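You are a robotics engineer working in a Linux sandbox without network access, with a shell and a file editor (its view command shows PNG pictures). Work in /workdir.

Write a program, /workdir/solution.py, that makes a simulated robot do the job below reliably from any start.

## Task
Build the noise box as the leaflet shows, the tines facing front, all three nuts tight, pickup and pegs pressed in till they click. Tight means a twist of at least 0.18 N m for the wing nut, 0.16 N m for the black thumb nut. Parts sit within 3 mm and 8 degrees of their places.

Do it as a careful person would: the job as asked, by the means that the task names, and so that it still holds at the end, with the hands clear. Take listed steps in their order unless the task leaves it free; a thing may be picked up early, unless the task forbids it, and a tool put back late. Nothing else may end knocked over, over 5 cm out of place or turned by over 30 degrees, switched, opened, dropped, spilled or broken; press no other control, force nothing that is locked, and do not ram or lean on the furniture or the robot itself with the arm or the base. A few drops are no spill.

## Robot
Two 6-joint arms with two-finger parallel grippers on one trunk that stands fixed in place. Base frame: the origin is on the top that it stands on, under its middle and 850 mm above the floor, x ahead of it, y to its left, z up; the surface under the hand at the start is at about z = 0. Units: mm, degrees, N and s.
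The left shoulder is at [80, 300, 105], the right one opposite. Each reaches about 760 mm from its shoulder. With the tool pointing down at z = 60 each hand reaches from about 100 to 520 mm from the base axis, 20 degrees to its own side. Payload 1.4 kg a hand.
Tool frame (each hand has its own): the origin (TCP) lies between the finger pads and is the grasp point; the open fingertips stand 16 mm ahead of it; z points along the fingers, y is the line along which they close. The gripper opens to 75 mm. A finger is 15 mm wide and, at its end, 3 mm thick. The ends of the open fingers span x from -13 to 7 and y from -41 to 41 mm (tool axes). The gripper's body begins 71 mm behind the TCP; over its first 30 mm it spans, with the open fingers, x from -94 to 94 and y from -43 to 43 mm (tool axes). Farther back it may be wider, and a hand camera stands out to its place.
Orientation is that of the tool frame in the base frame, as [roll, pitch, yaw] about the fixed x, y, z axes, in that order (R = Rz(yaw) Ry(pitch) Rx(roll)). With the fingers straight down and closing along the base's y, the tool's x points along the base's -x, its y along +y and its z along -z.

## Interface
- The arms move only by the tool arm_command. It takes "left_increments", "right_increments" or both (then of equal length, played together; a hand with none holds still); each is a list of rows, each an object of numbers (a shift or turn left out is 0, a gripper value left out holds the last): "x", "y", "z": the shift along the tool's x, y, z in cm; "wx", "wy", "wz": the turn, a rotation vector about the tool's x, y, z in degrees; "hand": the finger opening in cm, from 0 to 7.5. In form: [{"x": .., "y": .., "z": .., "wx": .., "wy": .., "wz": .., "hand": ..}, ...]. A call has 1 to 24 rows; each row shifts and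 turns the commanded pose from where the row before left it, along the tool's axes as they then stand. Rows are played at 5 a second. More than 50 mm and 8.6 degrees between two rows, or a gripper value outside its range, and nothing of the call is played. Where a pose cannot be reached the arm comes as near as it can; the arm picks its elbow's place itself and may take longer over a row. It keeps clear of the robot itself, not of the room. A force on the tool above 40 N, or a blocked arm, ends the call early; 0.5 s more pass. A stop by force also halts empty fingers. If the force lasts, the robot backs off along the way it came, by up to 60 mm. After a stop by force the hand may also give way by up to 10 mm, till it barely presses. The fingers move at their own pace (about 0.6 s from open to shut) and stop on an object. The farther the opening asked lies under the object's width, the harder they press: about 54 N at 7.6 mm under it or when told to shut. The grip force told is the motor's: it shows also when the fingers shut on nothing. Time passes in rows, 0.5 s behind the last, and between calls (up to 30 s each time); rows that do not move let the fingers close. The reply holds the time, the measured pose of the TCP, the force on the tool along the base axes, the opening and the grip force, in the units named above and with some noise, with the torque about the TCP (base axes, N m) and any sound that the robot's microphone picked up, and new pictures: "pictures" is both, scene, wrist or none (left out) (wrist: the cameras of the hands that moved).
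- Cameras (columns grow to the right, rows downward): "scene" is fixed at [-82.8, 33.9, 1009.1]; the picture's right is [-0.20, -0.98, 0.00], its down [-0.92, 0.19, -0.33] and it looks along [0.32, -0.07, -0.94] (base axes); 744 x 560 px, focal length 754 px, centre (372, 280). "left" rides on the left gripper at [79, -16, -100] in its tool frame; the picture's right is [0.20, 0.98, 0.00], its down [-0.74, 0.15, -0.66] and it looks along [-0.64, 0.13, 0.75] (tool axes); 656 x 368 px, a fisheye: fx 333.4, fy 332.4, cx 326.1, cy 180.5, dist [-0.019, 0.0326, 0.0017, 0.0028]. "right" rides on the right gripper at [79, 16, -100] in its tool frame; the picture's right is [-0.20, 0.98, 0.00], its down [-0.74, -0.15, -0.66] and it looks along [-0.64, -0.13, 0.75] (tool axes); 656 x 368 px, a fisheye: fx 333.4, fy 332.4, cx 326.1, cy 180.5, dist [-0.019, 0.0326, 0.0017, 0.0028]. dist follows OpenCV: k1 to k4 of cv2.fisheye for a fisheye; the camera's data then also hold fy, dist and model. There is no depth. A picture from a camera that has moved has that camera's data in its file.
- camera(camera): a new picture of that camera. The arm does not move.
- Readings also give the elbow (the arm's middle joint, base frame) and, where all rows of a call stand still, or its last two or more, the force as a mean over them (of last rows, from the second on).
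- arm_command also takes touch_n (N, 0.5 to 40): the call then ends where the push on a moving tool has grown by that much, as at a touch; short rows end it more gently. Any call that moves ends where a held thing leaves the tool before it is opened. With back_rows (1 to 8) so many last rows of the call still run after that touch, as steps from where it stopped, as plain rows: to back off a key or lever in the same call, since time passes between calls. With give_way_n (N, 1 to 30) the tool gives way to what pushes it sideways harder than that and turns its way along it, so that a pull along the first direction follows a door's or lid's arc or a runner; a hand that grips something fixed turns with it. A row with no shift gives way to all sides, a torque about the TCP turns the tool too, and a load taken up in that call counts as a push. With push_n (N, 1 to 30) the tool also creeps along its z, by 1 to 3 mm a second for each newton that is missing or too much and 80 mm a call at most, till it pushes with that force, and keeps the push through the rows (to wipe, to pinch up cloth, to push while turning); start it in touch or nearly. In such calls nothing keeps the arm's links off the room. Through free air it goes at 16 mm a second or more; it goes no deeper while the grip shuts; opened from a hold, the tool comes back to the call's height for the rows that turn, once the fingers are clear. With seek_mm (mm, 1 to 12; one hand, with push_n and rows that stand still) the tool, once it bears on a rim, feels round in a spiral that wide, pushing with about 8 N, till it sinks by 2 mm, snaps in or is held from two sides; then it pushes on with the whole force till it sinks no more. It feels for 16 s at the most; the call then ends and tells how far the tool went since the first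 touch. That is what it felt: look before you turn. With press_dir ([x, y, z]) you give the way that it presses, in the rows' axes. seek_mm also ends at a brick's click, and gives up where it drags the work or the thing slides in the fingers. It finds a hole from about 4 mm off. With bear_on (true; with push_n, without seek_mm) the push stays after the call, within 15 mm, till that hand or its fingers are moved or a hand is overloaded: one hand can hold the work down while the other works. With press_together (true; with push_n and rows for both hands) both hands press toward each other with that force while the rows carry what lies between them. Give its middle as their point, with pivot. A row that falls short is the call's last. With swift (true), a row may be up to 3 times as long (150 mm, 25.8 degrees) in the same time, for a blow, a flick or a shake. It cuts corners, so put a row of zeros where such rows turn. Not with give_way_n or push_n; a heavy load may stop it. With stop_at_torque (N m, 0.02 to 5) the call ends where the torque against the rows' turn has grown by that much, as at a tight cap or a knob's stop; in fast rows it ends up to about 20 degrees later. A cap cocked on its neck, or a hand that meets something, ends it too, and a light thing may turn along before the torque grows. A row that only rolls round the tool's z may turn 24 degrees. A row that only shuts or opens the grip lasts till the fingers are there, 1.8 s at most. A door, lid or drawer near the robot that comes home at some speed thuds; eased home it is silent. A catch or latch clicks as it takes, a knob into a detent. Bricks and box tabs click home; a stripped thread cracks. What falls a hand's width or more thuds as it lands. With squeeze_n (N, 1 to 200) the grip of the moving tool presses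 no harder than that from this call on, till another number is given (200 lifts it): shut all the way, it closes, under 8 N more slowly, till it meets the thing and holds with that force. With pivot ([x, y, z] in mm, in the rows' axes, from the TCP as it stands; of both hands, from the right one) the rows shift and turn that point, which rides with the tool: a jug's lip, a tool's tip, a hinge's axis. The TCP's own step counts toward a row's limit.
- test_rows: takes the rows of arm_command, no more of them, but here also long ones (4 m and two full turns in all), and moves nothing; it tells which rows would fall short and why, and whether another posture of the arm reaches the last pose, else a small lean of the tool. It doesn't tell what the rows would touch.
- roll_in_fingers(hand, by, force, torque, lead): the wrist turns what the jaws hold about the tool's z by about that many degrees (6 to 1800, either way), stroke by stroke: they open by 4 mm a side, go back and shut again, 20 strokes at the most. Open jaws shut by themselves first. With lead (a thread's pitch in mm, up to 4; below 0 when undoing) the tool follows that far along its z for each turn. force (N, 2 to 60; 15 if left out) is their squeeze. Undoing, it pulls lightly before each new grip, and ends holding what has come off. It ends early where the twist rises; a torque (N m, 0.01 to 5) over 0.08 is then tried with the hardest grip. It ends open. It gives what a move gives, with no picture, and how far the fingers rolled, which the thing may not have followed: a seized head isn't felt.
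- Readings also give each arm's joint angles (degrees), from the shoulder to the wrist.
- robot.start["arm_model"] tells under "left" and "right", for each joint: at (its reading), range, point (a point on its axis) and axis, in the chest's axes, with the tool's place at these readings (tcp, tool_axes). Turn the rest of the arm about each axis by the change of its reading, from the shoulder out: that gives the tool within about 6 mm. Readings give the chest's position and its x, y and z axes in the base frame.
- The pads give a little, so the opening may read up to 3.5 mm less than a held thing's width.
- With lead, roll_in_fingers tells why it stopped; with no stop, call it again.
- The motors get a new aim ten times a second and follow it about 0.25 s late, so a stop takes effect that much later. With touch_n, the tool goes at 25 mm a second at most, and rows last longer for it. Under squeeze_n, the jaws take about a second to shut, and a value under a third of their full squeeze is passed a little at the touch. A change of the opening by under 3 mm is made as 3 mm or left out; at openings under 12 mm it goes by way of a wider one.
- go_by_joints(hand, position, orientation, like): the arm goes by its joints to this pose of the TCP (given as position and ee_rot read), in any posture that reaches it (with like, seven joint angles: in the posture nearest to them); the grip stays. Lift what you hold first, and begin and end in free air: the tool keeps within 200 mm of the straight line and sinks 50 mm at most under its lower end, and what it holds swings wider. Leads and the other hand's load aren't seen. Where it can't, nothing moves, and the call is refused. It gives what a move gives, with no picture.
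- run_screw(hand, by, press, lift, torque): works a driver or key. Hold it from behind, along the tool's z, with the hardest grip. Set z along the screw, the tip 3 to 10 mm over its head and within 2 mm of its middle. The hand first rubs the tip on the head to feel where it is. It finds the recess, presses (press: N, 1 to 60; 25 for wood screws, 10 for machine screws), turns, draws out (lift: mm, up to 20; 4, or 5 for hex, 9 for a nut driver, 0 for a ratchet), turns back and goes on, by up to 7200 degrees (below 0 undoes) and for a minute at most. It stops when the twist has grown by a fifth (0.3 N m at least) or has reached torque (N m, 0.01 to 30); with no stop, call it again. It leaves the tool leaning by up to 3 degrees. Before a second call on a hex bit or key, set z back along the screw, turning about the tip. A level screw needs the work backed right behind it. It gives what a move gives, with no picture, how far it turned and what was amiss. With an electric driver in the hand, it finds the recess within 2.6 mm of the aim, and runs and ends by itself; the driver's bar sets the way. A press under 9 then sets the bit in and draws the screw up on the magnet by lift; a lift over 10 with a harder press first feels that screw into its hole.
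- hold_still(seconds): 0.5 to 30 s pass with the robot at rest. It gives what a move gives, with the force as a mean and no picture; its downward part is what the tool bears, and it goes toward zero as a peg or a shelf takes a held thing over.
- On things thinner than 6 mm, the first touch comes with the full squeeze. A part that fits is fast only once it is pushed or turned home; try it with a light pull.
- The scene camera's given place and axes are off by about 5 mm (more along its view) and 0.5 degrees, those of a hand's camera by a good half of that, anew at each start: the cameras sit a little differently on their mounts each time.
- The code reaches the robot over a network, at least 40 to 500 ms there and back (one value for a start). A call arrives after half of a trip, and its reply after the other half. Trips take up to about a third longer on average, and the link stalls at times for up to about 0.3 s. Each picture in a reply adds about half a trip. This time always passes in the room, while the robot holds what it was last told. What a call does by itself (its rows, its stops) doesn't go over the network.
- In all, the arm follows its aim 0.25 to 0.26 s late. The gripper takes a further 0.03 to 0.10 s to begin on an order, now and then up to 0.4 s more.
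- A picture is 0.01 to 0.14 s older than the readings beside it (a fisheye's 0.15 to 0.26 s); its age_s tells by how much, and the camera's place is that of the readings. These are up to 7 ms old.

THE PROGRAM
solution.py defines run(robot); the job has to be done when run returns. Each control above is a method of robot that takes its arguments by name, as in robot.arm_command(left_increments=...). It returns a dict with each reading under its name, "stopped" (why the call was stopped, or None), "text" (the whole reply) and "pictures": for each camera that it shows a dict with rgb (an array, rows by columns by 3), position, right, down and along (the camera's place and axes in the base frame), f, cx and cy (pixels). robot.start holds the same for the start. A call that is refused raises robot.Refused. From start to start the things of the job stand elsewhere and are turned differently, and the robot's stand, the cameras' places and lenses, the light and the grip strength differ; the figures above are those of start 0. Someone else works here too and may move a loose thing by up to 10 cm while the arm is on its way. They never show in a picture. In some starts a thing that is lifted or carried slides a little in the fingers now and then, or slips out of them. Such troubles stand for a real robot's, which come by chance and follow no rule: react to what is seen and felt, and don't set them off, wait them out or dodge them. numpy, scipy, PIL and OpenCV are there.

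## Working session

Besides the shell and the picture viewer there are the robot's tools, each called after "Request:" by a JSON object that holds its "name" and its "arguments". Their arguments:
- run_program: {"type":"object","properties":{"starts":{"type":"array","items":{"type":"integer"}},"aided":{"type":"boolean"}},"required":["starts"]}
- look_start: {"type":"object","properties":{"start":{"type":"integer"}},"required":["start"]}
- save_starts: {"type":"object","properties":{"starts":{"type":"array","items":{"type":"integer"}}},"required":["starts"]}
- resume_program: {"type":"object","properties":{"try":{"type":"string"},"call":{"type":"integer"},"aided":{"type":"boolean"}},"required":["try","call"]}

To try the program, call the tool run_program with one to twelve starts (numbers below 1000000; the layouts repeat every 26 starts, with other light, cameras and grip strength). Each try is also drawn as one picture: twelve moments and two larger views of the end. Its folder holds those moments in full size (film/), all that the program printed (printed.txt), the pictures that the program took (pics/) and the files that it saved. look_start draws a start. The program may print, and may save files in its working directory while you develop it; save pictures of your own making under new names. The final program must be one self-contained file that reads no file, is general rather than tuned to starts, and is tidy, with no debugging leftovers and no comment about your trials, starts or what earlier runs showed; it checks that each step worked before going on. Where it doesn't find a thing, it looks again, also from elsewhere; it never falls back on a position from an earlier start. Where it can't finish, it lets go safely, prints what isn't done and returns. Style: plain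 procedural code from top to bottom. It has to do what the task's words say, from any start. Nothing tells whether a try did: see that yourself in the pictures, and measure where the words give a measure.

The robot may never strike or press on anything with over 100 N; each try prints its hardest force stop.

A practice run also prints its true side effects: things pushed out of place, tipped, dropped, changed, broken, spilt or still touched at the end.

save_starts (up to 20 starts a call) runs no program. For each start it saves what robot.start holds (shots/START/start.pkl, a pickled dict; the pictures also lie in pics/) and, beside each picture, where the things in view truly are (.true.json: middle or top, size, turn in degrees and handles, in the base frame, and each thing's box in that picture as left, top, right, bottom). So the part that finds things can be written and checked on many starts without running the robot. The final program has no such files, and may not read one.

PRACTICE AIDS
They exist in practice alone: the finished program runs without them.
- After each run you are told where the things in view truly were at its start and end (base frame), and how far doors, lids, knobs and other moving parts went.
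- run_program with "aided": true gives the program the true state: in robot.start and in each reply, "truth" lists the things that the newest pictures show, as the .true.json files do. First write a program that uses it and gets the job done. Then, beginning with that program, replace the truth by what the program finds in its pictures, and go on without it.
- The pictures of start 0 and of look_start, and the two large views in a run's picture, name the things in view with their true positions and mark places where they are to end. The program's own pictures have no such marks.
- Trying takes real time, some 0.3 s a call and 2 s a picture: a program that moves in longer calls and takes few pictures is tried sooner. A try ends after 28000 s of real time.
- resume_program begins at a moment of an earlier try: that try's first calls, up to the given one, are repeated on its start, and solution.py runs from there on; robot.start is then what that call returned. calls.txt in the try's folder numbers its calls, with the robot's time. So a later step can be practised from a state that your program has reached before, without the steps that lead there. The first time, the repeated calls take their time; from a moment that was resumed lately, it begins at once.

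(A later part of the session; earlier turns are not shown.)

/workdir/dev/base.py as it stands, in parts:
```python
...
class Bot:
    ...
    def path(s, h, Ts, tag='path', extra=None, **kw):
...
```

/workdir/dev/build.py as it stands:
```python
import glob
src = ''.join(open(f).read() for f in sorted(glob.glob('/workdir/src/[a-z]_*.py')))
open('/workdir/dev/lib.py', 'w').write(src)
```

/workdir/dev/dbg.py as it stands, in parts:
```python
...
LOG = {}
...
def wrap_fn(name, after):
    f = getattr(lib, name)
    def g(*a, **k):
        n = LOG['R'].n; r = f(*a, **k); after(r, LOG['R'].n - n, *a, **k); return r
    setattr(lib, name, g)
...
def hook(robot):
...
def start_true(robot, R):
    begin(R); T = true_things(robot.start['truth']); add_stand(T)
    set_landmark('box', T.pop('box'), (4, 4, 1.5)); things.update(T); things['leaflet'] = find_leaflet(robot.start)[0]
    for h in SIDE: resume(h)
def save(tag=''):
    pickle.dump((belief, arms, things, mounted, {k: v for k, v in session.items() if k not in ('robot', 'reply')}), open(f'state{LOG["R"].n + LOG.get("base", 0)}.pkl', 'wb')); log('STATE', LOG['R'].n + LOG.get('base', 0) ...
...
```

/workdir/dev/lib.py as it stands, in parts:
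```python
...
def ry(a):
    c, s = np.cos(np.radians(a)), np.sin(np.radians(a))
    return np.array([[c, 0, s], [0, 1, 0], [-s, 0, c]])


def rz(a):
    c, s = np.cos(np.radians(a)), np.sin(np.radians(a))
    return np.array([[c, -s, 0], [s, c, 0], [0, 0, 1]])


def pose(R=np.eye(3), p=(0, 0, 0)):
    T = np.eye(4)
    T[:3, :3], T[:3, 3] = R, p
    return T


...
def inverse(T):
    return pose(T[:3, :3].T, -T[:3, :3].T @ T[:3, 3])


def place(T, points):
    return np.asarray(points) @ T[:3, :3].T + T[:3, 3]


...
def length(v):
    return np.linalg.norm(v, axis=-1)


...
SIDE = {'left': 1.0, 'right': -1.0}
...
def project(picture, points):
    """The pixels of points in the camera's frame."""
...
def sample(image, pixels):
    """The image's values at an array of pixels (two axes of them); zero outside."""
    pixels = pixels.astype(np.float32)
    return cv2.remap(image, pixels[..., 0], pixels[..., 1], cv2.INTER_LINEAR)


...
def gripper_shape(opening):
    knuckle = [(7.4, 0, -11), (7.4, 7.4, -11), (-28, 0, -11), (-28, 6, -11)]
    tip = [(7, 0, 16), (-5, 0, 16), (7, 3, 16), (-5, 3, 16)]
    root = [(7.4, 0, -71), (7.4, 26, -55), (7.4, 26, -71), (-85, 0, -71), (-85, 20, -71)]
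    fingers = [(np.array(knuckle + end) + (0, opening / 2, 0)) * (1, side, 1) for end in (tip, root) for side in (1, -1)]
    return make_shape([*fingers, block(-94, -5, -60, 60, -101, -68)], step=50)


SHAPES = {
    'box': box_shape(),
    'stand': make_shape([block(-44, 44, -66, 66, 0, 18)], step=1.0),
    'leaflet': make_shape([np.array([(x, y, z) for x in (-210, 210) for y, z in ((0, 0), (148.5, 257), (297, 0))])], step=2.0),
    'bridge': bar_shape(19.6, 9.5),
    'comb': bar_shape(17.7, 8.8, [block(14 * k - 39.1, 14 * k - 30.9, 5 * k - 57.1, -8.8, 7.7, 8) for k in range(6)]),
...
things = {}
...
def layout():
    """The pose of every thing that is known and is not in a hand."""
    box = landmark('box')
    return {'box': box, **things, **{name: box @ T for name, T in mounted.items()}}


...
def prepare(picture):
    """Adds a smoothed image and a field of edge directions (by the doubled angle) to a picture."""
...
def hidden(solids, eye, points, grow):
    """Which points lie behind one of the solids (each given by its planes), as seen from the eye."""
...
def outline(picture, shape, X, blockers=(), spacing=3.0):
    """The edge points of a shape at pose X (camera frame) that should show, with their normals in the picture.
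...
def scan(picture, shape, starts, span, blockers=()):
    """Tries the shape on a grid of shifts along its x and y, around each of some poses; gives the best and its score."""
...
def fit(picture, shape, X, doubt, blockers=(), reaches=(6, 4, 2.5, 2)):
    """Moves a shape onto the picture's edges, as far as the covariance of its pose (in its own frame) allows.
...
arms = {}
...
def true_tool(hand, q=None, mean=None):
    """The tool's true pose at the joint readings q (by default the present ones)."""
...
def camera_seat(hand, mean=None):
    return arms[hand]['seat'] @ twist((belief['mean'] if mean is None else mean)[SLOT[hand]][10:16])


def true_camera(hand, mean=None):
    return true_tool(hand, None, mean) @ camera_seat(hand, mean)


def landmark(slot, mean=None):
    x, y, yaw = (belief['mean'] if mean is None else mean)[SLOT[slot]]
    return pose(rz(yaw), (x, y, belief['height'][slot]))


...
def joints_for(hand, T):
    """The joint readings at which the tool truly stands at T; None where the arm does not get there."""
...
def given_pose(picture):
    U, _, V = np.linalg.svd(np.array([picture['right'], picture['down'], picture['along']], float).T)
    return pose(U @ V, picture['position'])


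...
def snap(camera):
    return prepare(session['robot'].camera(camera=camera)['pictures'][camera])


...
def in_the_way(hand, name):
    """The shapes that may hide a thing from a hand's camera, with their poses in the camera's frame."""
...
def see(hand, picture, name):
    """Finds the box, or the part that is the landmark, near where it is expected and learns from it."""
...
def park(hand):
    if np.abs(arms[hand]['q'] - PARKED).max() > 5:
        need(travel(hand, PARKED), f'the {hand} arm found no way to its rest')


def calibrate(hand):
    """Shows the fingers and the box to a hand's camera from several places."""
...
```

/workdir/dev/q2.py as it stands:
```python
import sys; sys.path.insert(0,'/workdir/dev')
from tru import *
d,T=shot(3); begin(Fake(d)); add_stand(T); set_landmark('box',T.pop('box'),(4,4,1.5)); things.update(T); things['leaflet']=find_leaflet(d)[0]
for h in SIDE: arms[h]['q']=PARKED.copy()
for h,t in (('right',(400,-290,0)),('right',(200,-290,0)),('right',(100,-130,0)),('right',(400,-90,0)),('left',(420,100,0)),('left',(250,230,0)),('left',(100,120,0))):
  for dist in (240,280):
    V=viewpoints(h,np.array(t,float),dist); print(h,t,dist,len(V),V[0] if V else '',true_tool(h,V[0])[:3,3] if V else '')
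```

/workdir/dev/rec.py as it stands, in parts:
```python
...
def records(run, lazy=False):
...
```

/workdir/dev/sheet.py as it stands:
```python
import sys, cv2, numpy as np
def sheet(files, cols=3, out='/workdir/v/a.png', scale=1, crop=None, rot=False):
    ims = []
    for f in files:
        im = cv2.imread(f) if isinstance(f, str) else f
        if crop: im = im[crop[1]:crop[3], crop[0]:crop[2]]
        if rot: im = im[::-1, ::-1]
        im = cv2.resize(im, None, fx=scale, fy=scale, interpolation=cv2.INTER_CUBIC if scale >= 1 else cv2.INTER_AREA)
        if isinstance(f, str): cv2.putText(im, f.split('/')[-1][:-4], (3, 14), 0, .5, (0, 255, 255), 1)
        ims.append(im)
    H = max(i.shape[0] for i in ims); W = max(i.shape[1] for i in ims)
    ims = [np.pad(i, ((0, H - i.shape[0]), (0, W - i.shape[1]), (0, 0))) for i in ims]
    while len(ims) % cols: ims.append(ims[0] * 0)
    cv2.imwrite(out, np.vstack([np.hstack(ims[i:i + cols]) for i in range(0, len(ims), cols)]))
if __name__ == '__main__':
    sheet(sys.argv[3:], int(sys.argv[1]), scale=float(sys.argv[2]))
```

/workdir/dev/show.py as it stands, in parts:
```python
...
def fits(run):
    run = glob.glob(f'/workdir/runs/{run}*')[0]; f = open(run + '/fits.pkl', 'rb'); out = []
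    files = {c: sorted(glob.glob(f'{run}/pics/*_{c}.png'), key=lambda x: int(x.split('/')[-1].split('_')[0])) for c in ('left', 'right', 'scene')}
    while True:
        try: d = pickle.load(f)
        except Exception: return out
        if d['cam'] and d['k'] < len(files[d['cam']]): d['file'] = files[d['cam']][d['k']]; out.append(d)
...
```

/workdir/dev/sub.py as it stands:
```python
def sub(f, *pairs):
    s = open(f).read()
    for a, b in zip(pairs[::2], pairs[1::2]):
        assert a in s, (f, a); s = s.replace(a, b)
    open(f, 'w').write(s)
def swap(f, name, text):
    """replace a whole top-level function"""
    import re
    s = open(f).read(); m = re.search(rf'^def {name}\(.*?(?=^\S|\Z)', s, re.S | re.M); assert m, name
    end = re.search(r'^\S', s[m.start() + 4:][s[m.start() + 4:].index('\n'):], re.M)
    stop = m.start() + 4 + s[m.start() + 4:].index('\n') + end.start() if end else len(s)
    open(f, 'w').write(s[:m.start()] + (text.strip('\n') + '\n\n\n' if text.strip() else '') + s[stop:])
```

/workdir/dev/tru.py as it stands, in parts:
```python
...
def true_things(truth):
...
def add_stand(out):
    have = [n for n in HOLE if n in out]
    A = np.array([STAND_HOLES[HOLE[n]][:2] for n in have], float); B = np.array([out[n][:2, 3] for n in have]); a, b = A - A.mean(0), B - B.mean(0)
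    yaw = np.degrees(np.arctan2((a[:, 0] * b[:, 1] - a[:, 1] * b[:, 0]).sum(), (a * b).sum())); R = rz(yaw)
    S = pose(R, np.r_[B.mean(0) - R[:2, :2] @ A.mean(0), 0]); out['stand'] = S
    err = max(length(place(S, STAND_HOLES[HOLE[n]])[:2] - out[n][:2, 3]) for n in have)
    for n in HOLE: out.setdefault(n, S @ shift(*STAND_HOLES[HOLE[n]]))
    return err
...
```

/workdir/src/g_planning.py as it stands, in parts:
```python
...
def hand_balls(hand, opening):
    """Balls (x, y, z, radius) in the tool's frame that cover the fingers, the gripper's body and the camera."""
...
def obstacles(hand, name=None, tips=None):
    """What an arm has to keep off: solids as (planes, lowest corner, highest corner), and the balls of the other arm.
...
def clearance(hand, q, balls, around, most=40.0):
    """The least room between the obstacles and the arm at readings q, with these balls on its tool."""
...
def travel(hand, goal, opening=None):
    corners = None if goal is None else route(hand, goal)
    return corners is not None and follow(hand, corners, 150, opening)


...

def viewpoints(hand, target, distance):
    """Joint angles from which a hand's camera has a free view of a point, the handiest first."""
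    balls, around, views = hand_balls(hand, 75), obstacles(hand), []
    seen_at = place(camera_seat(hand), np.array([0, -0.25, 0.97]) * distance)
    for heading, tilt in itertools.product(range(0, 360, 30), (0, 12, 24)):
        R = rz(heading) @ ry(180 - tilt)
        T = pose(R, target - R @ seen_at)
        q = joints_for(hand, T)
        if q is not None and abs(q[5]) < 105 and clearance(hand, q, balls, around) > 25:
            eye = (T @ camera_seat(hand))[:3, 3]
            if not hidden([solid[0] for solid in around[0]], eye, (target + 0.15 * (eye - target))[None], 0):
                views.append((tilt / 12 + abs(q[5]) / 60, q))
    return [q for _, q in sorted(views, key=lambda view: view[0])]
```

```bash
cd /workdir; python3 - <<'E'
import sys; sys.path.insert(0,'dev')
from sub import *
swap('src/g_planning.py','viewpoints','''
def viewpoints(hand, target):
    """Joint angles from which a hand's camera has a free view of a point, the handiest first."""
    balls, around, views = hand_balls(hand, 75), obstacles(hand), []
    for heading, tilt, distance in itertools.product(range(0, 360, 30), (-15, 0, 15, 30), (220, 280, 340)):
        R = rz(heading) @ ry(180 - tilt)
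        T = pose(R, target - R @ place(camera_seat(hand), np.array([0, -0.25, 0.97]) * distance))
        q = joints_for(hand, T) if T[2, 3] > 90 else None
        if q is not None and abs(q[5]) < 105 and clearance(hand, q, balls, around) > 20:
            eye = (T @ camera_seat(hand))[:3, 3]
            if not hidden([solid[0] for solid in around[0]], eye, (target + 0.15 * (eye - target))[None], 0):
                views.append((abs(tilt) / 15 + abs(q[5]) / 60 + abs(distance - 270) / 50, q))
    return [q for _, q in sorted(views, key=lambda view: view[0])]
''')
sub('dev/q2.py','(240,280)','(0,)',',dist); print','); print')
E
python3 dev/build.py; time python3 dev/q2.py
cat > dev/exp7.py <<'E'
from dbg import *
def run(robot):
    R = hook(robot); start_true(robot, R); views = []
    def keep(r, n, cam):
        views.append(dict(cam=cam, k=LOG['k' + cam], n=R.n, q={h: arms[h]['q'].copy() for h in SIDE}, slack={h: arms[h]['slack'].copy() for h in SIDE}, opening={h: arms[h]['opening'] for h in SIDE}))
    wrap_fn('snap', keep)
    for h, targets in (('left', ((420, 100, 0), (250, 230, 0))), ('right', ((400, -90, 0), (400, -290, 0), (200, -290, 0), (100, -130, 0)))):
        lib.calibrate(h)
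        for t in targets:
            V = viewpoints(h, np.array(t, float))
            if V and lib.travel(h, V[0]): lib.see(h, lib.snap(h), 'box')
            else: print('no view', h, t)
        lib.park(h)
    lib.snap('scene'); save('end')
    pickle.dump(views, open('views.pkl', 'wb'))
E
cat solution.py; sed -i 's/exp6/exp7/' solution.py
```

```text
right (400, -290, 0) 0 25 [ 3.37 15.08 80.63 83.43 90.    3.37] [ 356.59 -279.93  150.68]
right (200, -290, 0) 0 9 [  0.2  -23.89 129.32  74.09  89.97  30.2 ] [ 187.58 -277.44   96.94]
right (100, -130, 0) 0 6 [ 79.83 -15.84 124.06  71.22  90.01 -10.17] [  95.33 -147.04   96.94]
right (400, -90, 0) 0 24 [32.22 35.31 63.19 80.45 90.    2.22] [382.91 -94.48  96.94]
left (420, 100, 0) 0 24 [29.68 38.76 57.77 82.4  90.   -0.32] [402.95 104.82  95.67]
left (250, 230, 0) 0 14 [ 23.02 -15.36 111.79  83.02  90.01  -6.98] [207.3  243.24 149.37]
left (100, 120, 0) 0 25 [ 80.52 -19.37 114.58  84.29  90.01  -9.48] [ 90.11 163.59 149.37]
import sys; sys.path.insert(0, '/workdir/dev')
from exp6 import run
real	0m2.261s
user	0m2.315s
sys	0m0.084s
```

Request:
{"name": "run_program", "arguments": {"starts": [28,30,35,36,39,44,46,49,51,53], "aided": true}}

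```text
start 28: the program ran to its end; ended at 86 s after 41 calls; force stops 0; side effects: none; picture: runs/019_start28/film.png
truly, at the start (base frame, mm): noise box body middle [276.0, -30.0, 55.0], turned -92.0 degrees; walnut bridge middle [493.0, -288.0, 5.0], turned -92.0 degrees; tine comb middle [438.0, 61.0, 5.0], turned -71.0 degrees; long black sleeve middle [131.0, -81.0, 15.0], turned -124.0 degrees; large bell middle [164.0, -256.0, 12.0], turned -113.0 degrees; short white sleeve middle [242.0, -254.0, 11.0], turned -117.0 degrees; small bell middle [376.0, -276.0, 10.0], turned -91.0 degrees; wing nut middle [438.0, -41.0, 9.0], turned -2.0 degrees; wing nut middle [403.0, -97.0, 9.0], turned 10.0 degrees; orange pickup middle [429.0, -164.0, 11.0], turned -85.0 degrees; black thumb nut middle [459.0, -103.0, 5.0], turned -100.0 degrees; short spring peg middle [359.0, 209.0, 36.0], turned -95.0 degrees; long spring peg middle [407.0, 249.0, 50.0], turned -95.0 degrees; red tone peg middle [319.0, 257.0, 35.0], turned -95.0 degrees; yellow tone peg middle [403.0, 205.0, 43.0], turned -95.0 degrees; green tone peg middle [315.0, 213.0, 51.0], turned -95.0 degrees
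truly, at the end (base frame, mm): noise box body middle [276.0, -30.0, 55.0], turned -92.0 degrees; walnut bridge middle [493.0, -288.0, 5.0], turned -92.0 degrees; tine comb middle [438.0, 61.0, 5.0], turned -71.0 degrees; long black sleeve middle [131.0, -81.0, 15.0], turned -124.0 degrees; large bell middle [164.0, -256.0, 12.0], turned -113.0 degrees; short white sleeve middle [242.0, -254.0, 11.0], turned -117.0 degrees; small bell middle [376.0, -276.0, 10.0], turned -91.0 degrees; wing nut middle [438.0, -41.0, 9.0], turned -2.0 degrees; wing nut middle [403.0, -97.0, 9.0], turned 10.0 degrees; orange pickup middle [429.0, -164.0, 11.0], turned -85.0 degrees; black thumb nut middle [459.0, -103.0, 5.0], turned -100.0 degrees; short spring peg middle [359.0, 209.0, 36.0], turned -95.0 degrees; long spring peg middle [407.0, 249.0, 50.0], turned -95.0 degrees; red tone peg middle [319.0, 257.0, 35.0], turned -95.0 degrees; yellow tone peg middle [403.0, 205.0, 43.0], turned -95.0 degrees; green tone peg middle [315.0, 213.0, 51.0], turned -95.0 degrees

start 30: the program ran to its end; ended at 84 s after 42 calls; force stops 0; side effects: none; picture: runs/019_start30/film.png
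truly, at the start (base frame, mm): noise box body middle [199.0, -18.0, 55.0], turned -83.0 degrees; walnut bridge middle [397.0, -292.0, 5.0], turned -68.0 degrees; tine comb middle [391.0, 135.0, 5.0], turned -97.0 degrees; long black sleeve middle [146.0, -232.0, 15.0], turned -80.0 degrees; large bell middle [215.0, -334.0, 12.0], turned -102.0 degrees; short white sleeve middle [360.0, -95.0, 11.0], turned -84.0 degrees; small bell middle [327.0, -314.0, 10.0], turned -74.0 degrees; wing nut middle [350.0, 27.0, 9.0], turned -17.0 degrees; wing nut middle [344.0, -41.0, 9.0], turned -18.0 degrees; orange pickup middle [393.0, -148.0, 11.0], turned -69.0 degrees; black thumb nut middle [218.0, -255.0, 5.0], turned -87.0 degrees; short spring peg middle [247.0, 237.0, 36.0], turned -89.0 degrees; long spring peg middle [291.0, 281.0, 50.0], turned -89.0 degrees; red tone peg middle [203.0, 280.0, 35.0], turned -89.0 degrees; yellow tone peg middle [291.0, 237.0, 43.0], turned -89.0 degrees; green tone peg middle [203.0, 236.0, 51.0], turned -89.0 degrees
truly, at the end (base frame, mm): noise box body middle [199.0, -18.0, 55.0], turned -83.0 degrees; walnut bridge middle [397.0, -292.0, 5.0], turned -68.0 degrees; tine comb middle [391.0, 135.0, 5.0], turned -97.0 degrees; long black sleeve middle [146.0, -232.0, 15.0], turned -80.0 degrees; large bell middle [215.0, -334.0, 12.0], turned -102.0 degrees; short white sleeve middle [360.0, -95.0, 11.0], turned -84.0 degrees; small bell middle [327.0, -314.0, 10.0], turned -74.0 degrees; wing nut middle [350.0, 27.0, 9.0], turned -17.0 degrees; wing nut middle [344.0, -41.0, 9.0], turned -18.0 degrees; orange pickup middle [393.0, -148.0, 11.0], turned -69.0 degrees; black thumb nut middle [218.0, -255.0, 5.0], turned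 -87.0 degrees; short spring peg middle [247.0, 237.0, 36.0], turned -89.0 degrees; long spring peg middle [291.0, 281.0, 50.0], turned -89.0 degrees; red tone peg middle [203.0, 280.0, 35.0], turned -89.0 degrees; yellow tone peg middle [291.0, 237.0, 43.0], turned -89.0 degrees; green tone peg middle [203.0, 236.0, 51.0], turned -89.0 degrees

start 35: the program ran to its end; ended at 82 s after 41 calls; force stops 0; side effects: none; picture: runs/019_start35/film.png
truly, at the start (base frame, mm): noise box body middle [221.0, -40.0, 55.0], turned -105.0 degrees; walnut bridge middle [461.0, -271.0, 5.0], turned -75.0 degrees; tine comb middle [394.0, 68.0, 5.0], turned -87.0 degrees; long black sleeve middle [69.0, -119.0, 15.0], turned -108.0 degrees; large bell middle [189.0, -305.0, 12.0], turned -112.0 degrees; short white sleeve middle [239.0, -213.0, 11.0], turned -110.0 degrees; small bell middle [327.0, -279.0, 10.0], turned -111.0 degrees; wing nut middle [411.0, -52.0, 9.0], turned -20.0 degrees; wing nut middle [390.0, -90.0, 9.0], turned 10.0 degrees; orange pickup middle [384.0, -136.0, 11.0], turned -82.0 degrees; black thumb nut middle [370.0, -219.0, 5.0], turned -112.0 degrees; short spring peg middle [210.0, 181.0, 36.0], turned -97.0 degrees; long spring peg middle [259.0, 219.0, 50.0], turned -97.0 degrees; red tone peg middle [172.0, 230.0, 35.0], turned -97.0 degrees; yellow tone peg middle [254.0, 176.0, 43.0], turned -97.0 degrees; green tone peg middle [166.0, 187.0, 51.0], turned -97.0 degrees
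truly, at the end (base frame, mm): noise box body middle [221.0, -40.0, 55.0], turned -105.0 degrees; walnut bridge middle [461.0, -271.0, 5.0], turned -75.0 degrees; tine comb middle [394.0, 68.0, 5.0], turned -87.0 degrees; long black sleeve middle [69.0, -119.0, 15.0], turned -108.0 degrees; large bell middle [189.0, -305.0, 12.0], turned -112.0 degrees; short white sleeve middle [239.0, -213.0, 11.0], turned -110.0 degrees; small bell middle [327.0, -279.0, 10.0], turned -111.0 degrees; wing nut middle [411.0, -52.0, 9.0], turned -20.0 degrees; wing nut middle [390.0, -90.0, 9.0], turned 10.0 degrees; orange pickup middle [384.0, -136.0, 11.0], turned -82.0 degrees; black thumb nut middle [370.0, -219.0, 5.0], turned -112.0 degrees; short spring peg middle [210.0, 181.0, 36.0], turned -97.0 degrees; long spring peg middle [259.0, 219.0, 50.0], turned -97.0 degrees; red tone peg middle [172.0, 230.0, 35.0], turned -97.0 degrees; yellow tone peg middle [254.0, 176.0, 43.0], turned -97.0 degrees; green tone peg middle [166.0, 187.0, 51.0], turned -97.0 degrees

start 36: the program ran to its end; ended at 104 s after 43 calls; force stops 0; side effects: none; picture: runs/019_start36/film.png
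truly, at the start (base frame, mm): noise box body middle [203.0, -25.0, 55.0], turned -76.0 degrees; walnut bridge middle [389.0, -296.0, 5.0], turned -83.0 degrees; tine comb middle [369.0, 86.0, 5.0], turned -95.0 degrees; long black sleeve middle [165.0, -240.0, 15.0], turned -68.0 degrees; large bell middle [228.0, -328.0, 12.0], turned -81.0 degrees; short white sleeve middle [241.0, -247.0, 11.0], turned -110.0 degrees; small bell middle [333.0, -340.0, 10.0], turned -104.0 degrees; wing nut middle [399.0, -8.0, 9.0], turned 9.0 degrees; wing nut middle [411.0, -121.0, 9.0], turned -15.0 degrees; orange pickup middle [386.0, -189.0, 11.0], turned -64.0 degrees; black thumb nut middle [310.0, -200.0, 5.0], turned -85.0 degrees; short spring peg middle [325.0, 172.0, 36.0], turned -91.0 degrees; long spring peg middle [370.0, 215.0, 50.0], turned -91.0 degrees; red tone peg middle [282.0, 216.0, 35.0], turned -91.0 degrees; yellow tone peg middle [369.0, 171.0, 43.0], turned -91.0 degrees; green tone peg middle [281.0, 172.0, 51.0], turned -91.0 degrees
truly, at the end (base frame, mm): noise box body middle [203.0, -25.0, 55.0], turned -76.0 degrees; walnut bridge middle [389.0, -296.0, 5.0], turned -83.0 degrees; tine comb middle [369.0, 86.0, 5.0], turned -95.0 degrees; long black sleeve middle [165.0, -240.0, 15.0], turned -68.0 degrees; large bell middle [228.0, -328.0, 12.0], turned -81.0 degrees; short white sleeve middle [241.0, -247.0, 11.0], turned -110.0 degrees; small bell middle [333.0, -340.0, 10.0], turned -104.0 degrees; wing nut middle [399.0, -8.0, 9.0], turned 9.0 degrees; wing nut middle [411.0, -121.0, 9.0], turned -15.0 degrees; orange pickup middle [386.0, -189.0, 11.0], turned -64.0 degrees; black thumb nut middle [310.0, -200.0, 5.0], turned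 -85.0 degrees; short spring peg middle [325.0, 172.0, 36.0], turned -91.0 degrees; long spring peg middle [370.0, 215.0, 50.0], turned -91.0 degrees; red tone peg middle [282.0, 216.0, 35.0], turned -91.0 degrees; yellow tone peg middle [369.0, 171.0, 43.0], turned -91.0 degrees; green tone peg middle [281.0, 172.0, 51.0], turned -91.0 degrees

start 39: the program ran to its end; ended at 85 s after 41 calls; force stops 0; side effects: none; picture: runs/019_start39/film.png
truly, at the start (base frame, mm): noise box body middle [203.0, -24.0, 55.0], turned -98.0 degrees; walnut bridge middle [452.0, -285.0, 5.0], turned -84.0 degrees; tine comb middle [367.0, 68.0, 5.0], turned -113.0 degrees; long black sleeve middle [201.0, -206.0, 15.0], turned -85.0 degrees; large bell middle [233.0, -297.0, 12.0], turned -99.0 degrees; short white sleeve middle [325.0, -134.0, 11.0], turned -89.0 degrees; small bell middle [329.0, -280.0, 10.0], turned -57.0 degrees; wing nut middle [392.0, -52.0, 9.0], turned 1.0 degrees; wing nut middle [384.0, -143.0, 9.0], turned 2.0 degrees; orange pickup middle [339.0, -84.0, 11.0], turned -92.0 degrees; black thumb nut middle [367.0, -197.0, 5.0], turned -111.0 degrees; short spring peg middle [240.0, 208.0, 36.0], turned -68.0 degrees; long spring peg middle [264.0, 265.0, 50.0], turned -68.0 degrees; red tone peg middle [183.0, 232.0, 35.0], turned -68.0 degrees; yellow tone peg middle [281.0, 225.0, 43.0], turned -68.0 degrees; green tone peg middle [199.0, 192.0, 51.0], turned -68.0 degrees
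truly, at the end (base frame, mm): noise box body middle [203.0, -24.0, 55.0], turned -98.0 degrees; walnut bridge middle [452.0, -285.0, 5.0], turned -84.0 degrees; tine comb middle [367.0, 68.0, 5.0], turned -113.0 degrees; long black sleeve middle [201.0, -206.0, 15.0], turned -85.0 degrees; large bell middle [233.0, -297.0, 12.0], turned -99.0 degrees; short white sleeve middle [325.0, -134.0, 11.0], turned -89.0 degrees; small bell middle [329.0, -280.0, 10.0], turned -57.0 degrees; wing nut middle [392.0, -52.0, 9.0], turned 1.0 degrees; wing nut middle [384.0, -143.0, 9.0], turned 2.0 degrees; orange pickup middle [339.0, -84.0, 11.0], turned -92.0 degrees; black thumb nut middle [367.0, -197.0, 5.0], turned -111.0 degrees; short spring peg middle [240.0, 208.0, 36.0], turned -68.0 degrees; long spring peg middle [264.0, 265.0, 50.0], turned -68.0 degrees; red tone peg middle [183.0, 232.0, 35.0], turned -68.0 degrees; yellow tone peg middle [281.0, 225.0, 43.0], turned -68.0 degrees; green tone peg middle [199.0, 192.0, 51.0], turned -68.0 degrees

start 44: the program ran to its end; ended at 76 s after 41 calls; force stops 0; side effects: none; picture: runs/019_start44/film.png
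truly, at the start (base frame, mm): noise box body middle [217.0, -26.0, 55.0], turned -89.0 degrees; walnut bridge middle [382.0, -338.0, 5.0], turned -103.0 degrees; tine comb middle [367.0, 173.0, 5.0], turned -96.0 degrees; long black sleeve middle [162.0, -231.0, 15.0], turned -75.0 degrees; large bell middle [233.0, -338.0, 12.0], turned -66.0 degrees; short white sleeve middle [209.0, -253.0, 11.0], turned -112.0 degrees; small bell middle [315.0, -310.0, 10.0], turned -99.0 degrees; wing nut middle [385.0, 77.0, 9.0], turned 8.0 degrees; wing nut middle [366.0, -98.0, 9.0], turned 24.0 degrees; orange pickup middle [412.0, -181.0, 11.0], turned -109.0 degrees; black thumb nut middle [416.0, -112.0, 5.0], turned -98.0 degrees; short spring peg middle [195.0, 171.0, 36.0], turned -83.0 degrees; long spring peg middle [234.0, 220.0, 50.0], turned -83.0 degrees; red tone peg middle [146.0, 209.0, 35.0], turned -83.0 degrees; yellow tone peg middle [239.0, 176.0, 43.0], turned -83.0 degrees; green tone peg middle [152.0, 165.0, 51.0], turned -83.0 degrees
truly, at the end (base frame, mm): noise box body middle [217.0, -26.0, 55.0], turned -89.0 degrees; walnut bridge middle [382.0, -338.0, 5.0], turned -103.0 degrees; tine comb middle [367.0, 173.0, 5.0], turned -96.0 degrees; long black sleeve middle [162.0, -231.0, 15.0], turned -75.0 degrees; large bell middle [233.0, -338.0, 12.0], turned -66.0 degrees; short white sleeve middle [209.0, -253.0, 11.0], turned -112.0 degrees; small bell middle [315.0, -310.0, 10.0], turned -99.0 degrees; wing nut middle [385.0, 77.0, 9.0], turned 8.0 degrees; wing nut middle [366.0, -98.0, 9.0], turned 24.0 degrees; orange pickup middle [412.0, -181.0, 11.0], turned -109.0 degrees; black thumb nut middle [416.0, -112.0, 5.0], turned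 -98.0 degrees; short spring peg middle [195.0, 171.0, 36.0], turned -83.0 degrees; long spring peg middle [234.0, 220.0, 50.0], turned -83.0 degrees; red tone peg middle [146.0, 209.0, 35.0], turned -83.0 degrees; yellow tone peg middle [239.0, 176.0, 43.0], turned -83.0 degrees; green tone peg middle [152.0, 165.0, 51.0], turned -83.0 degrees

start 46: the program ran to its end; ended at 86 s after 44 calls; force stops 0; side effects: none; picture: runs/019_start46/film.png
truly, at the start (base frame, mm): noise box body middle [260.0, -48.0, 55.0], turned -84.0 degrees; walnut bridge middle [380.0, -339.0, 5.0], turned -56.0 degrees; tine comb middle [422.0, 91.0, 5.0], turned -74.0 degrees; long black sleeve middle [265.0, -250.0, 15.0], turned -85.0 degrees; large bell middle [164.0, -262.0, 12.0], turned -61.0 degrees; short white sleeve middle [234.0, -217.0, 11.0], turned -67.0 degrees; small bell middle [276.0, -354.0, 10.0], turned -99.0 degrees; wing nut middle [393.0, -143.0, 9.0], turned -10.0 degrees; wing nut middle [455.0, -37.0, 9.0], turned 2.0 degrees; orange pickup middle [453.0, -136.0, 11.0], turned -107.0 degrees; black thumb nut middle [356.0, -227.0, 5.0], turned -74.0 degrees; short spring peg middle [232.0, 163.0, 36.0], turned -108.0 degrees; long spring peg middle [287.0, 192.0, 50.0], turned -108.0 degrees; red tone peg middle [204.0, 219.0, 35.0], turned -108.0 degrees; yellow tone peg middle [274.0, 150.0, 43.0], turned -108.0 degrees; green tone peg middle [190.0, 177.0, 51.0], turned -108.0 degrees
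truly, at the end (base frame, mm): noise box body middle [260.0, -48.0, 55.0], turned -84.0 degrees; walnut bridge middle [380.0, -339.0, 5.0], turned -56.0 degrees; tine comb middle [422.0, 91.0, 5.0], turned -74.0 degrees; long black sleeve middle [265.0, -250.0, 15.0], turned -85.0 degrees; large bell middle [164.0, -262.0, 12.0], turned -61.0 degrees; short white sleeve middle [234.0, -217.0, 11.0], turned -67.0 degrees; small bell middle [276.0, -354.0, 10.0], turned -99.0 degrees; wing nut middle [393.0, -143.0, 9.0], turned -10.0 degrees; wing nut middle [455.0, -37.0, 9.0], turned 2.0 degrees; orange pickup middle [453.0, -136.0, 11.0], turned -107.0 degrees; black thumb nut middle [356.0, -227.0, 5.0], turned -74.0 degrees; short spring peg middle [232.0, 163.0, 36.0], turned -108.0 degrees; long spring peg middle [287.0, 192.0, 50.0], turned -108.0 degrees; red tone peg middle [204.0, 219.0, 35.0], turned -108.0 degrees; yellow tone peg middle [274.0, 150.0, 43.0], turned -108.0 degrees; green tone peg middle [190.0, 177.0, 51.0], turned -108.0 degrees

start 49: the program ran to its end; ended at 82 s after 42 calls; force stops 0; side effects: none; picture: runs/019_start49/film.png
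truly, at the start (base frame, mm): noise box body middle [195.0, -32.0, 55.0], turned -78.0 degrees; walnut bridge middle [373.0, -294.0, 5.0], turned -82.0 degrees; tine comb middle [367.0, 81.0, 5.0], turned -100.0 degrees; long black sleeve middle [335.0, -168.0, 15.0], turned -107.0 degrees; large bell middle [168.0, -285.0, 12.0], turned -94.0 degrees; short white sleeve middle [187.0, -218.0, 11.0], turned -114.0 degrees; small bell middle [311.0, -278.0, 10.0], turned -85.0 degrees; wing nut middle [336.0, -103.0, 9.0], turned -19.0 degrees; wing nut middle [377.0, -57.0, 9.0], turned 16.0 degrees; orange pickup middle [408.0, -136.0, 11.0], turned -103.0 degrees; black thumb nut middle [424.0, -195.0, 5.0], turned -85.0 degrees; short spring peg middle [278.0, 207.0, 36.0], turned -85.0 degrees; long spring peg middle [318.0, 255.0, 50.0], turned -85.0 degrees; red tone peg middle [230.0, 247.0, 35.0], turned -85.0 degrees; yellow tone peg middle [322.0, 211.0, 43.0], turned -85.0 degrees; green tone peg middle [234.0, 204.0, 51.0], turned -85.0 degrees
truly, at the end (base frame, mm): noise box body middle [195.0, -32.0, 55.0], turned -78.0 degrees; walnut bridge middle [373.0, -294.0, 5.0], turned -82.0 degrees; tine comb middle [367.0, 81.0, 5.0], turned -100.0 degrees; long black sleeve middle [335.0, -168.0, 15.0], turned -107.0 degrees; large bell middle [168.0, -285.0, 12.0], turned -94.0 degrees; short white sleeve middle [187.0, -218.0, 11.0], turned -114.0 degrees; small bell middle [311.0, -278.0, 10.0], turned -85.0 degrees; wing nut middle [336.0, -103.0, 9.0], turned -19.0 degrees; wing nut middle [377.0, -57.0, 9.0], turned 16.0 degrees; orange pickup middle [408.0, -136.0, 11.0], turned -103.0 degrees; black thumb nut middle [424.0, -195.0,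 5.0], turned -85.0 degrees; short spring peg middle [278.0, 207.0, 36.0], turned -85.0 degrees; long spring peg middle [318.0, 255.0, 50.0], turned -85.0 degrees; red tone peg middle [230.0, 247.0, 35.0], turned -85.0 degrees; yellow tone peg middle [322.0, 211.0, 43.0], turned -85.0 degrees; green tone peg middle [234.0, 204.0, 51.0], turned -85.0 degrees

start 51: the program ran to its end; ended at 79 s after 41 calls; force stops 0; side effects: none; picture: runs/019_start51/film.png
truly, at the start (base frame, mm): noise box body middle [223.0, -40.0, 55.0], turned -86.0 degrees; walnut bridge middle [334.0, -294.0, 5.0], turned -126.0 degrees; tine comb middle [369.0, 64.0, 5.0], turned -76.0 degrees; long black sleeve middle [212.0, -208.0, 15.0], turned -61.0 degrees; large bell middle [150.0, -289.0, 12.0], turned -85.0 degrees; short white sleeve middle [136.0, -230.0, 11.0], turned -126.0 degrees; small bell middle [243.0, -265.0, 10.0], turned -97.0 degrees; wing nut middle [348.0, -40.0, 9.0], turned 5.0 degrees; wing nut middle [421.0, -131.0, 9.0], turned 22.0 degrees; orange pickup middle [399.0, -195.0, 11.0], turned -101.0 degrees; black thumb nut middle [352.0, -118.0, 5.0], turned -102.0 degrees; short spring peg middle [287.0, 176.0, 36.0], turned -90.0 degrees; long spring peg middle [331.0, 220.0, 50.0], turned -90.0 degrees; red tone peg middle [243.0, 221.0, 35.0], turned -90.0 degrees; yellow tone peg middle [331.0, 176.0, 43.0], turned -90.0 degrees; green tone peg middle [243.0, 177.0, 51.0], turned -90.0 degrees
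truly, at the end (base frame, mm): noise box body middle [223.0, -40.0, 55.0], turned -86.0 degrees; walnut bridge middle [334.0, -294.0, 5.0], turned -126.0 degrees; tine comb middle [369.0, 64.0, 5.0], turned -76.0 degrees; long black sleeve middle [212.0, -208.0, 15.0], turned -61.0 degrees; large bell middle [150.0, -289.0, 12.0], turned -85.0 degrees; short white sleeve middle [136.0, -230.0, 11.0], turned -126.0 degrees; small bell middle [243.0, -265.0, 10.0], turned -97.0 degrees; wing nut middle [348.0, -40.0, 9.0], turned 5.0 degrees; wing nut middle [421.0, -131.0, 9.0], turned 22.0 degrees; orange pickup middle [399.0, -195.0, 11.0], turned -101.0 degrees; black thumb nut middle [352.0, -118.0, 5.0], turned -102.0 degrees; short spring peg middle [287.0, 176.0, 36.0], turned -90.0 degrees; long spring peg middle [331.0, 220.0, 50.0], turned -90.0 degrees; red tone peg middle [243.0, 221.0, 35.0], turned -90.0 degrees; yellow tone peg middle [331.0, 176.0, 43.0], turned -90.0 degrees; green tone peg middle [243.0, 177.0, 51.0], turned -90.0 degrees

start 53: the program ran to its end; ended at 78 s after 41 calls; force stops 0; side effects: none; picture: runs/019_start53/film.png
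truly, at the start (base frame, mm): noise box body middle [247.0, 0.0, 55.0], turned -80.0 degrees; walnut bridge middle [400.0, -281.0, 5.0], turned -103.0 degrees; tine comb middle [396.0, 85.0, 5.0], turned -90.0 degrees; long black sleeve middle [170.0, -202.0, 15.0], turned -70.0 degrees; large bell middle [181.0, -279.0, 12.0], turned -118.0 degrees; short white sleeve middle [204.0, -184.0, 11.0], turned -89.0 degrees; small bell middle [281.0, -283.0, 10.0], turned -125.0 degrees; wing nut middle [405.0, -14.0, 9.0], turned -19.0 degrees; wing nut middle [397.0, -96.0, 9.0], turned 23.0 degrees; orange pickup middle [418.0, -168.0, 11.0], turned -74.0 degrees; black thumb nut middle [300.0, -173.0, 5.0], turned -104.0 degrees; short spring peg middle [229.0, 222.0, 36.0], turned -113.0 degrees; long spring peg middle [287.0, 246.0, 50.0], turned -113.0 degrees; red tone peg middle [206.0, 280.0, 35.0], turned -113.0 degrees; yellow tone peg middle [270.0, 205.0, 43.0], turned -113.0 degrees; green tone peg middle [188.0, 239.0, 51.0], turned -113.0 degrees
truly, at the end (base frame, mm): noise box body middle [247.0, 0.0, 55.0], turned -80.0 degrees; walnut bridge middle [400.0, -281.0, 5.0], turned -103.0 degrees; tine comb middle [396.0, 85.0, 5.0], turned -90.0 degrees; long black sleeve middle [170.0, -202.0, 15.0], turned -70.0 degrees; large bell middle [181.0, -279.0, 12.0], turned -118.0 degrees; short white sleeve middle [204.0, -184.0, 11.0], turned -89.0 degrees; small bell middle [281.0, -283.0, 10.0], turned -125.0 degrees; wing nut middle [405.0, -14.0, 9.0], turned -19.0 degrees; wing nut middle [397.0, -96.0, 9.0], turned 23.0 degrees; orange pickup middle [418.0, -168.0, 11.0], turned -74.0 degrees; black thumb nut middle [300.0, -173.0, 5.0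], turned -104.0 degrees; short spring peg middle [229.0, 222.0, 36.0], turned -113.0 degrees; long spring peg middle [287.0, 246.0, 50.0], turned -113.0 degrees; red tone peg middle [206.0, 280.0, 35.0], turned -113.0 degrees; yellow tone peg middle [270.0, 205.0, 43.0], turned -113.0 degrees; green tone peg middle [188.0, 239.0, 51.0], turned -113.0 degrees
```

```bash
cd /workdir; cat > dev/data.py <<'E'
from tru import *
import glob
from rec import records
def load(s, run='019'):
    D = glob.glob(f'/workdir/runs/{run}_start{s}')[0]; R = records(f'{run}_start{s}')
    S = pickle.load(open(glob.glob(D + '/state*.pkl')[0], 'rb'))
    for d, x in zip((belief, arms, things, mounted), S): d.clear(); d.update(x)
    tr = {}
    for r in R:
        for t in r[2].get('truth') or []: tr[t['name'], tuple(t['centre'])] = t
    T = true_things(list(tr.values())); add_stand(T); A = landmark('box') @ inverse(T['box'])
    leaf = things['leaflet']; things.clear(); things.update({k: A @ v for k, v in T.items() if k != 'box'}); things['leaflet'] = A @ leaf
    pics = {c: [r[2]['pictures'][c] for r in R if c in r[2]['pictures']] for c in ('left', 'right', 'scene')}
    views = pickle.load(open(D + '/views.pkl', 'rb'))
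    for v in views: v['meta'] = pics[v['cam']][v['k']]
    return views, A, R
def enter(v):
    for h in SIDE: arms[h].update(q=v['q'][h], slack=v['slack'][h], opening=v['opening'][h])
    return prepare(dict(v['meta'], rgb=cv2.imread(v['meta']['file'])[:, :, ::-1].copy()))
STARTS = [28, 30, 35, 36, 39, 44, 46, 49, 51, 53]
E
cat > dev/q3.py <<'E'
import sys; sys.path.insert(0,'/workdir/dev')
from data import *
out=[]
for s in STARTS:
    views,A,R=load(s)
    for v in views:
        p=enter(v); h=v['cam']
        C=true_camera(h) if h in SIDE else A@given_pose(p)
        V=inverse(C); img=p['image']
        g=np.array([(x,y,0) for x in range(80,450,10) for y in range(-380,300,10)],float)
        P=place(V,g); px=project(p,P); ok=(P[:,2]>0)&(px>2).all(1)&(px<np.array(img.shape[1::-1])-3).all(1)
        sol=[pl@inverse(T) for n,T in layout().items() for pl in SHAPES[n]['planes']]
        if h in SIDE: sol+=[pl@inverse(true_tool(h)) for pl in gripper_shape(arms[h]['opening'])['planes']]
        ok&=~hidden(sol,C[:3,3],g,3)
        tab=sample(img,px[ok][None])[0]; ref=np.median(tab,0)
        out.append((s,h,v['k'],'table',tab[::10],ref,1,0))
        for n,T in layout().items():
            if n=='leaflet': continue
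            bl=in_the_way(h,n) if h in SIDE else [(SHAPES[o],V@U) for o,U in layout().items() if o not in (n,'leaflet')]
            X=V@T; full=len(outline(dict(p,image=np.zeros((3000,3000,1)),cx=1500,cy=1500),SHAPES[n],X)['points']); e=outline(p,SHAPES[n],X,bl)
            if len(e['points'])<max(10,0.7*full) or X[2,3]<0: continue
            X,sc=scan(p,SHAPES[n],[X],8,bl); f=fit(p,SHAPES[n],X,np.diag([3,3,1,.3,.3,2.])**2,bl,(3,2))
            if f['share']<0.55: out.append((s,h,v['k'],n,None,ref,f['share'],length(X[:3,3]))); continue
            e=f['edge']; r=e['rim']; out.append((s,h,v['k'],n,sample(img,(e['pixels'][r]-2.5*e['normals'][r])[None])[0],ref,f['share'],length(X[:3,3])))
pickle.dump(out,open('/workdir/dev/col.pkl','wb'))
E
time python3 dev/q3.py; cat > dev/q4.py <<'E'
import pickle, numpy as np
np.set_printoptions(precision=2,suppress=True,linewidth=200)
O=pickle.load(open('/workdir/dev/col.pkl','rb'))
def feat(c): l=np.log(c+8); return np.stack([l[...,0]-l[...,1],l[...,2]-l[...,1],l.mean(-1)],-1)
for s in (28,30,35,44):
  for h in ('left','right','scene'):
    A=np.array([feat(o[5]) for o in O if o[0]==s and o[1]==h and o[3]=='table']); print(s,h,np.median(A,0),A.std(0))
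A=np.array([feat(o[5]) for o in O if o[3]=='table']); print('all',np.percentile(A,(1,50,99),axis=0).T)
for n in dict.fromkeys(o[3] for o in O):
    L=[o for o in O if o[3]==n]; F=np.vstack([feat(o[4])-feat(o[5]) for o in L if o[4] is not None]); sh=np.array([o[6] for o in L])
    print(f'{n:15s}',len(L),'share',np.percentile(sh,(5,25,50)),'rg',np.percentile(F[:,0],(10,50,90)),'bg',np.percentile(F[:,1],(10,50,90)),'lum',np.percentile(F[:,2],(10,50,90)))
E
python3 dev/q4.py
```

```text
28 left [-0.04 -0.01  4.34] [0.   0.   0.13]
28 right [-0.06 -0.    4.46] [0.01 0.02 0.2 ]
28 scene [-0.04  0.01  4.33] [0. 0. 0.]
30 left [-0.09  0.03  4.65] [0.   0.   0.07]
30 right [-0.07  0.01  4.72] [0.01 0.   0.09]
30 scene [-0.06 -0.01  4.65] [0. 0. 0.]
35 left [-0.12  0.09  4.66] [0.01 0.02 0.09]
35 right [-0.05  0.04  4.75] [0.   0.01 0.12]
35 scene [-0.08  0.05  4.64] [0. 0. 0.]
44 left [-0.03 -0.    4.58] [0.   0.01 0.12]
44 right [-0.11  0.05  4.68] [0.01 0.01 0.12]
44 scene [-0.09  0.03  4.72] [0. 0. 0.]
all [[-0.14 -0.08 -0.03]
 [-0.04  0.02  0.1 ]
 [ 4.27  4.67  5.1 ]]
table           170 share [1. 1. 1.] rg [-0.01 -0.    0.02] bg [-0.03  0.    0.02] lum [-0.26  0.    0.28]
bridge          96 share [0.71 0.86 0.91] rg [0.23 0.29 0.33] bg [-0.27 -0.21 -0.13] lum [-1.11 -0.82 -0.64]
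white sleeve    73 share [0.69 0.83 0.91] rg [0.01 0.03 0.05] bg [-0.05 -0.02  0.01] lum [-0.02  0.48  0.66]
small bell      84 share [0.83 0.94 0.96] rg [0.22 0.25 0.28] bg [-0.88 -0.8  -0.69] lum [-0.7  -0.47 -0.2 ]
pickup          136 share [0.76 0.82 0.87] rg [0.49 0.6  0.64] bg [-0.87 -0.76 -0.56] lum [-0.78 -0.3  -0.04]
thumb nut       108 share [0.83 0.89 0.92] rg [-0.03  0.02  0.05] bg [-0.05 -0.02  0.05] lum [-1.4  -1.02 -0.79]
left wing nut   123 share [0.55 0.69 0.74] rg [0.2  0.25 0.3 ] bg [-0.93 -0.77 -0.55] lum [-0.82 -0.39  0.02]
right wing nut  136 share [0.53 0.65 0.71] rg [0.21 0.26 0.31] bg [-0.94 -0.78 -0.53] lum [-0.84 -0.47 -0.06]
comb            113 share [0.65 0.9  0.91] rg [0.02 0.04 0.82] bg [-0.1  -0.05 -0.03] lum [-0.36  0.42  0.65]
short spring    64 share [0.57 0.68 0.74] rg [0.02 0.07 0.19] bg [-0.39 -0.07  0.01] lum [-0.55 -0.15  0.35]
long spring     42 share [0.45 0.56 0.68] rg [0.   0.05 0.2 ] bg [-0.43 -0.04  0.02] lum [-0.52 -0.01  0.5 ]
red peg         34 share [0.45 0.79 0.85] rg [0.23 0.93 1.15] bg [-0.82 -0.18 -0.07] lum [-0.82 -0.37  0.07]
yellow peg      62 share [0.56 0.69 0.77] rg [0.11 0.22 0.28] bg [-1.24 -0.77 -0.15] lum [-0.51 -0.11  0.32]
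green peg       65 share [0.6  0.75 0.8 ] rg [-0.68  0.08  0.27] bg [-0.74 -0.45 -0.1 ] lum [-0.73 -0.29  0.1 ]
blue peg        57 share [0.69 0.76 0.8 ] rg [-0.41  0.05  0.27] bg [-0.69 -0.02  0.57] lum [-0.58 -0.08  0.29]
stand           52 share [0.71 0.88 0.92] rg [0.21 0.25 0.29] bg [-0.38 -0.31 -0.22] lum [-1.28 -0.2   0.15]
black sleeve    57 share [0.68 0.82 0.87] rg [-0.03  0.    0.04] bg [-0.04  0.01  0.06] lum [-1.38 -1.04 -0.77]
large bell      64 share [0.91 0.98 1.  ] rg [0.22 0.25 0.28] bg [-0.84 -0.76 -0.65] lum [-0.59 -0.43 -0.25]
box             20 share [0.41 0.77 0.82] rg [0.11 0.18 0.24] bg [-0.37 -0.3  -0.11] lum [-0.74  0.16  0.44]
real	0m55.673s
user	1m14.160s
sys	0m0.781s
```

```bash
cd /workdir; python3 - <<'E'
import sys; sys.path.insert(0,'dev')
from sheet import sheet
import glob
fs=sorted(glob.glob('runs/019_start30/pics/*_left.png'))[1:8:2]+sorted(glob.glob('runs/019_start30/pics/*_right.png'))[3:]
print(fs); sheet(fs,3,scale=0.75)
E
python3 dev/show.py 017_start13 4 330 $(python3 - <<'E'
import sys; sys.path.insert(0,'/workdir/dev')
from show import fits
F=fits('017_start13'); L={}
for d in F:
    if 'spring' in d['name'] or d['name'] in ('red peg','blue peg'): L[d['name']]=d['n']
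print(*[f'{n}r' for n in L.values()])
E
) >/dev/null; cp v/a.png v/b.png; python3 - <<'E'
import sys; sys.path.insert(0,'/workdir/dev')
from sheet import sheet
import glob, cv2, numpy as np
fs=sorted(glob.glob('/workdir/runs/019_start30/pics/*_left.png'))[1:8:2]+sorted(glob.glob('/workdir/runs/019_start30/pics/*_right.png'))[5:]
sheet(fs,3,scale=0.67); a=cv2.imread('/workdir/v/a.png'); b=cv2.imread('/workdir/v/b.png'); W=min(a.shape[1],b.shape[1]); cv2.imwrite('/workdir/v/a.png',np.vstack([a[:,:W],b[:,:W]]))
E
```

```text
['runs/019_start30/pics/006_left.png', 'runs/019_start30/pics/012_left.png', 'runs/019_start30/pics/017_left.png', 'runs/019_start30/pics/022_left.png', 'runs/019_start30/pics/034_right.png', 'runs/019_start30/pics/037_right.png', 'runs/019_start30/pics/039_right.png', 'runs/019_start30/pics/042_right.png', 'runs/019_start30/pics/044_right.png', 'runs/019_start30/pics/047_right.png', 'runs/019_start30/pics/051_right.png']
```

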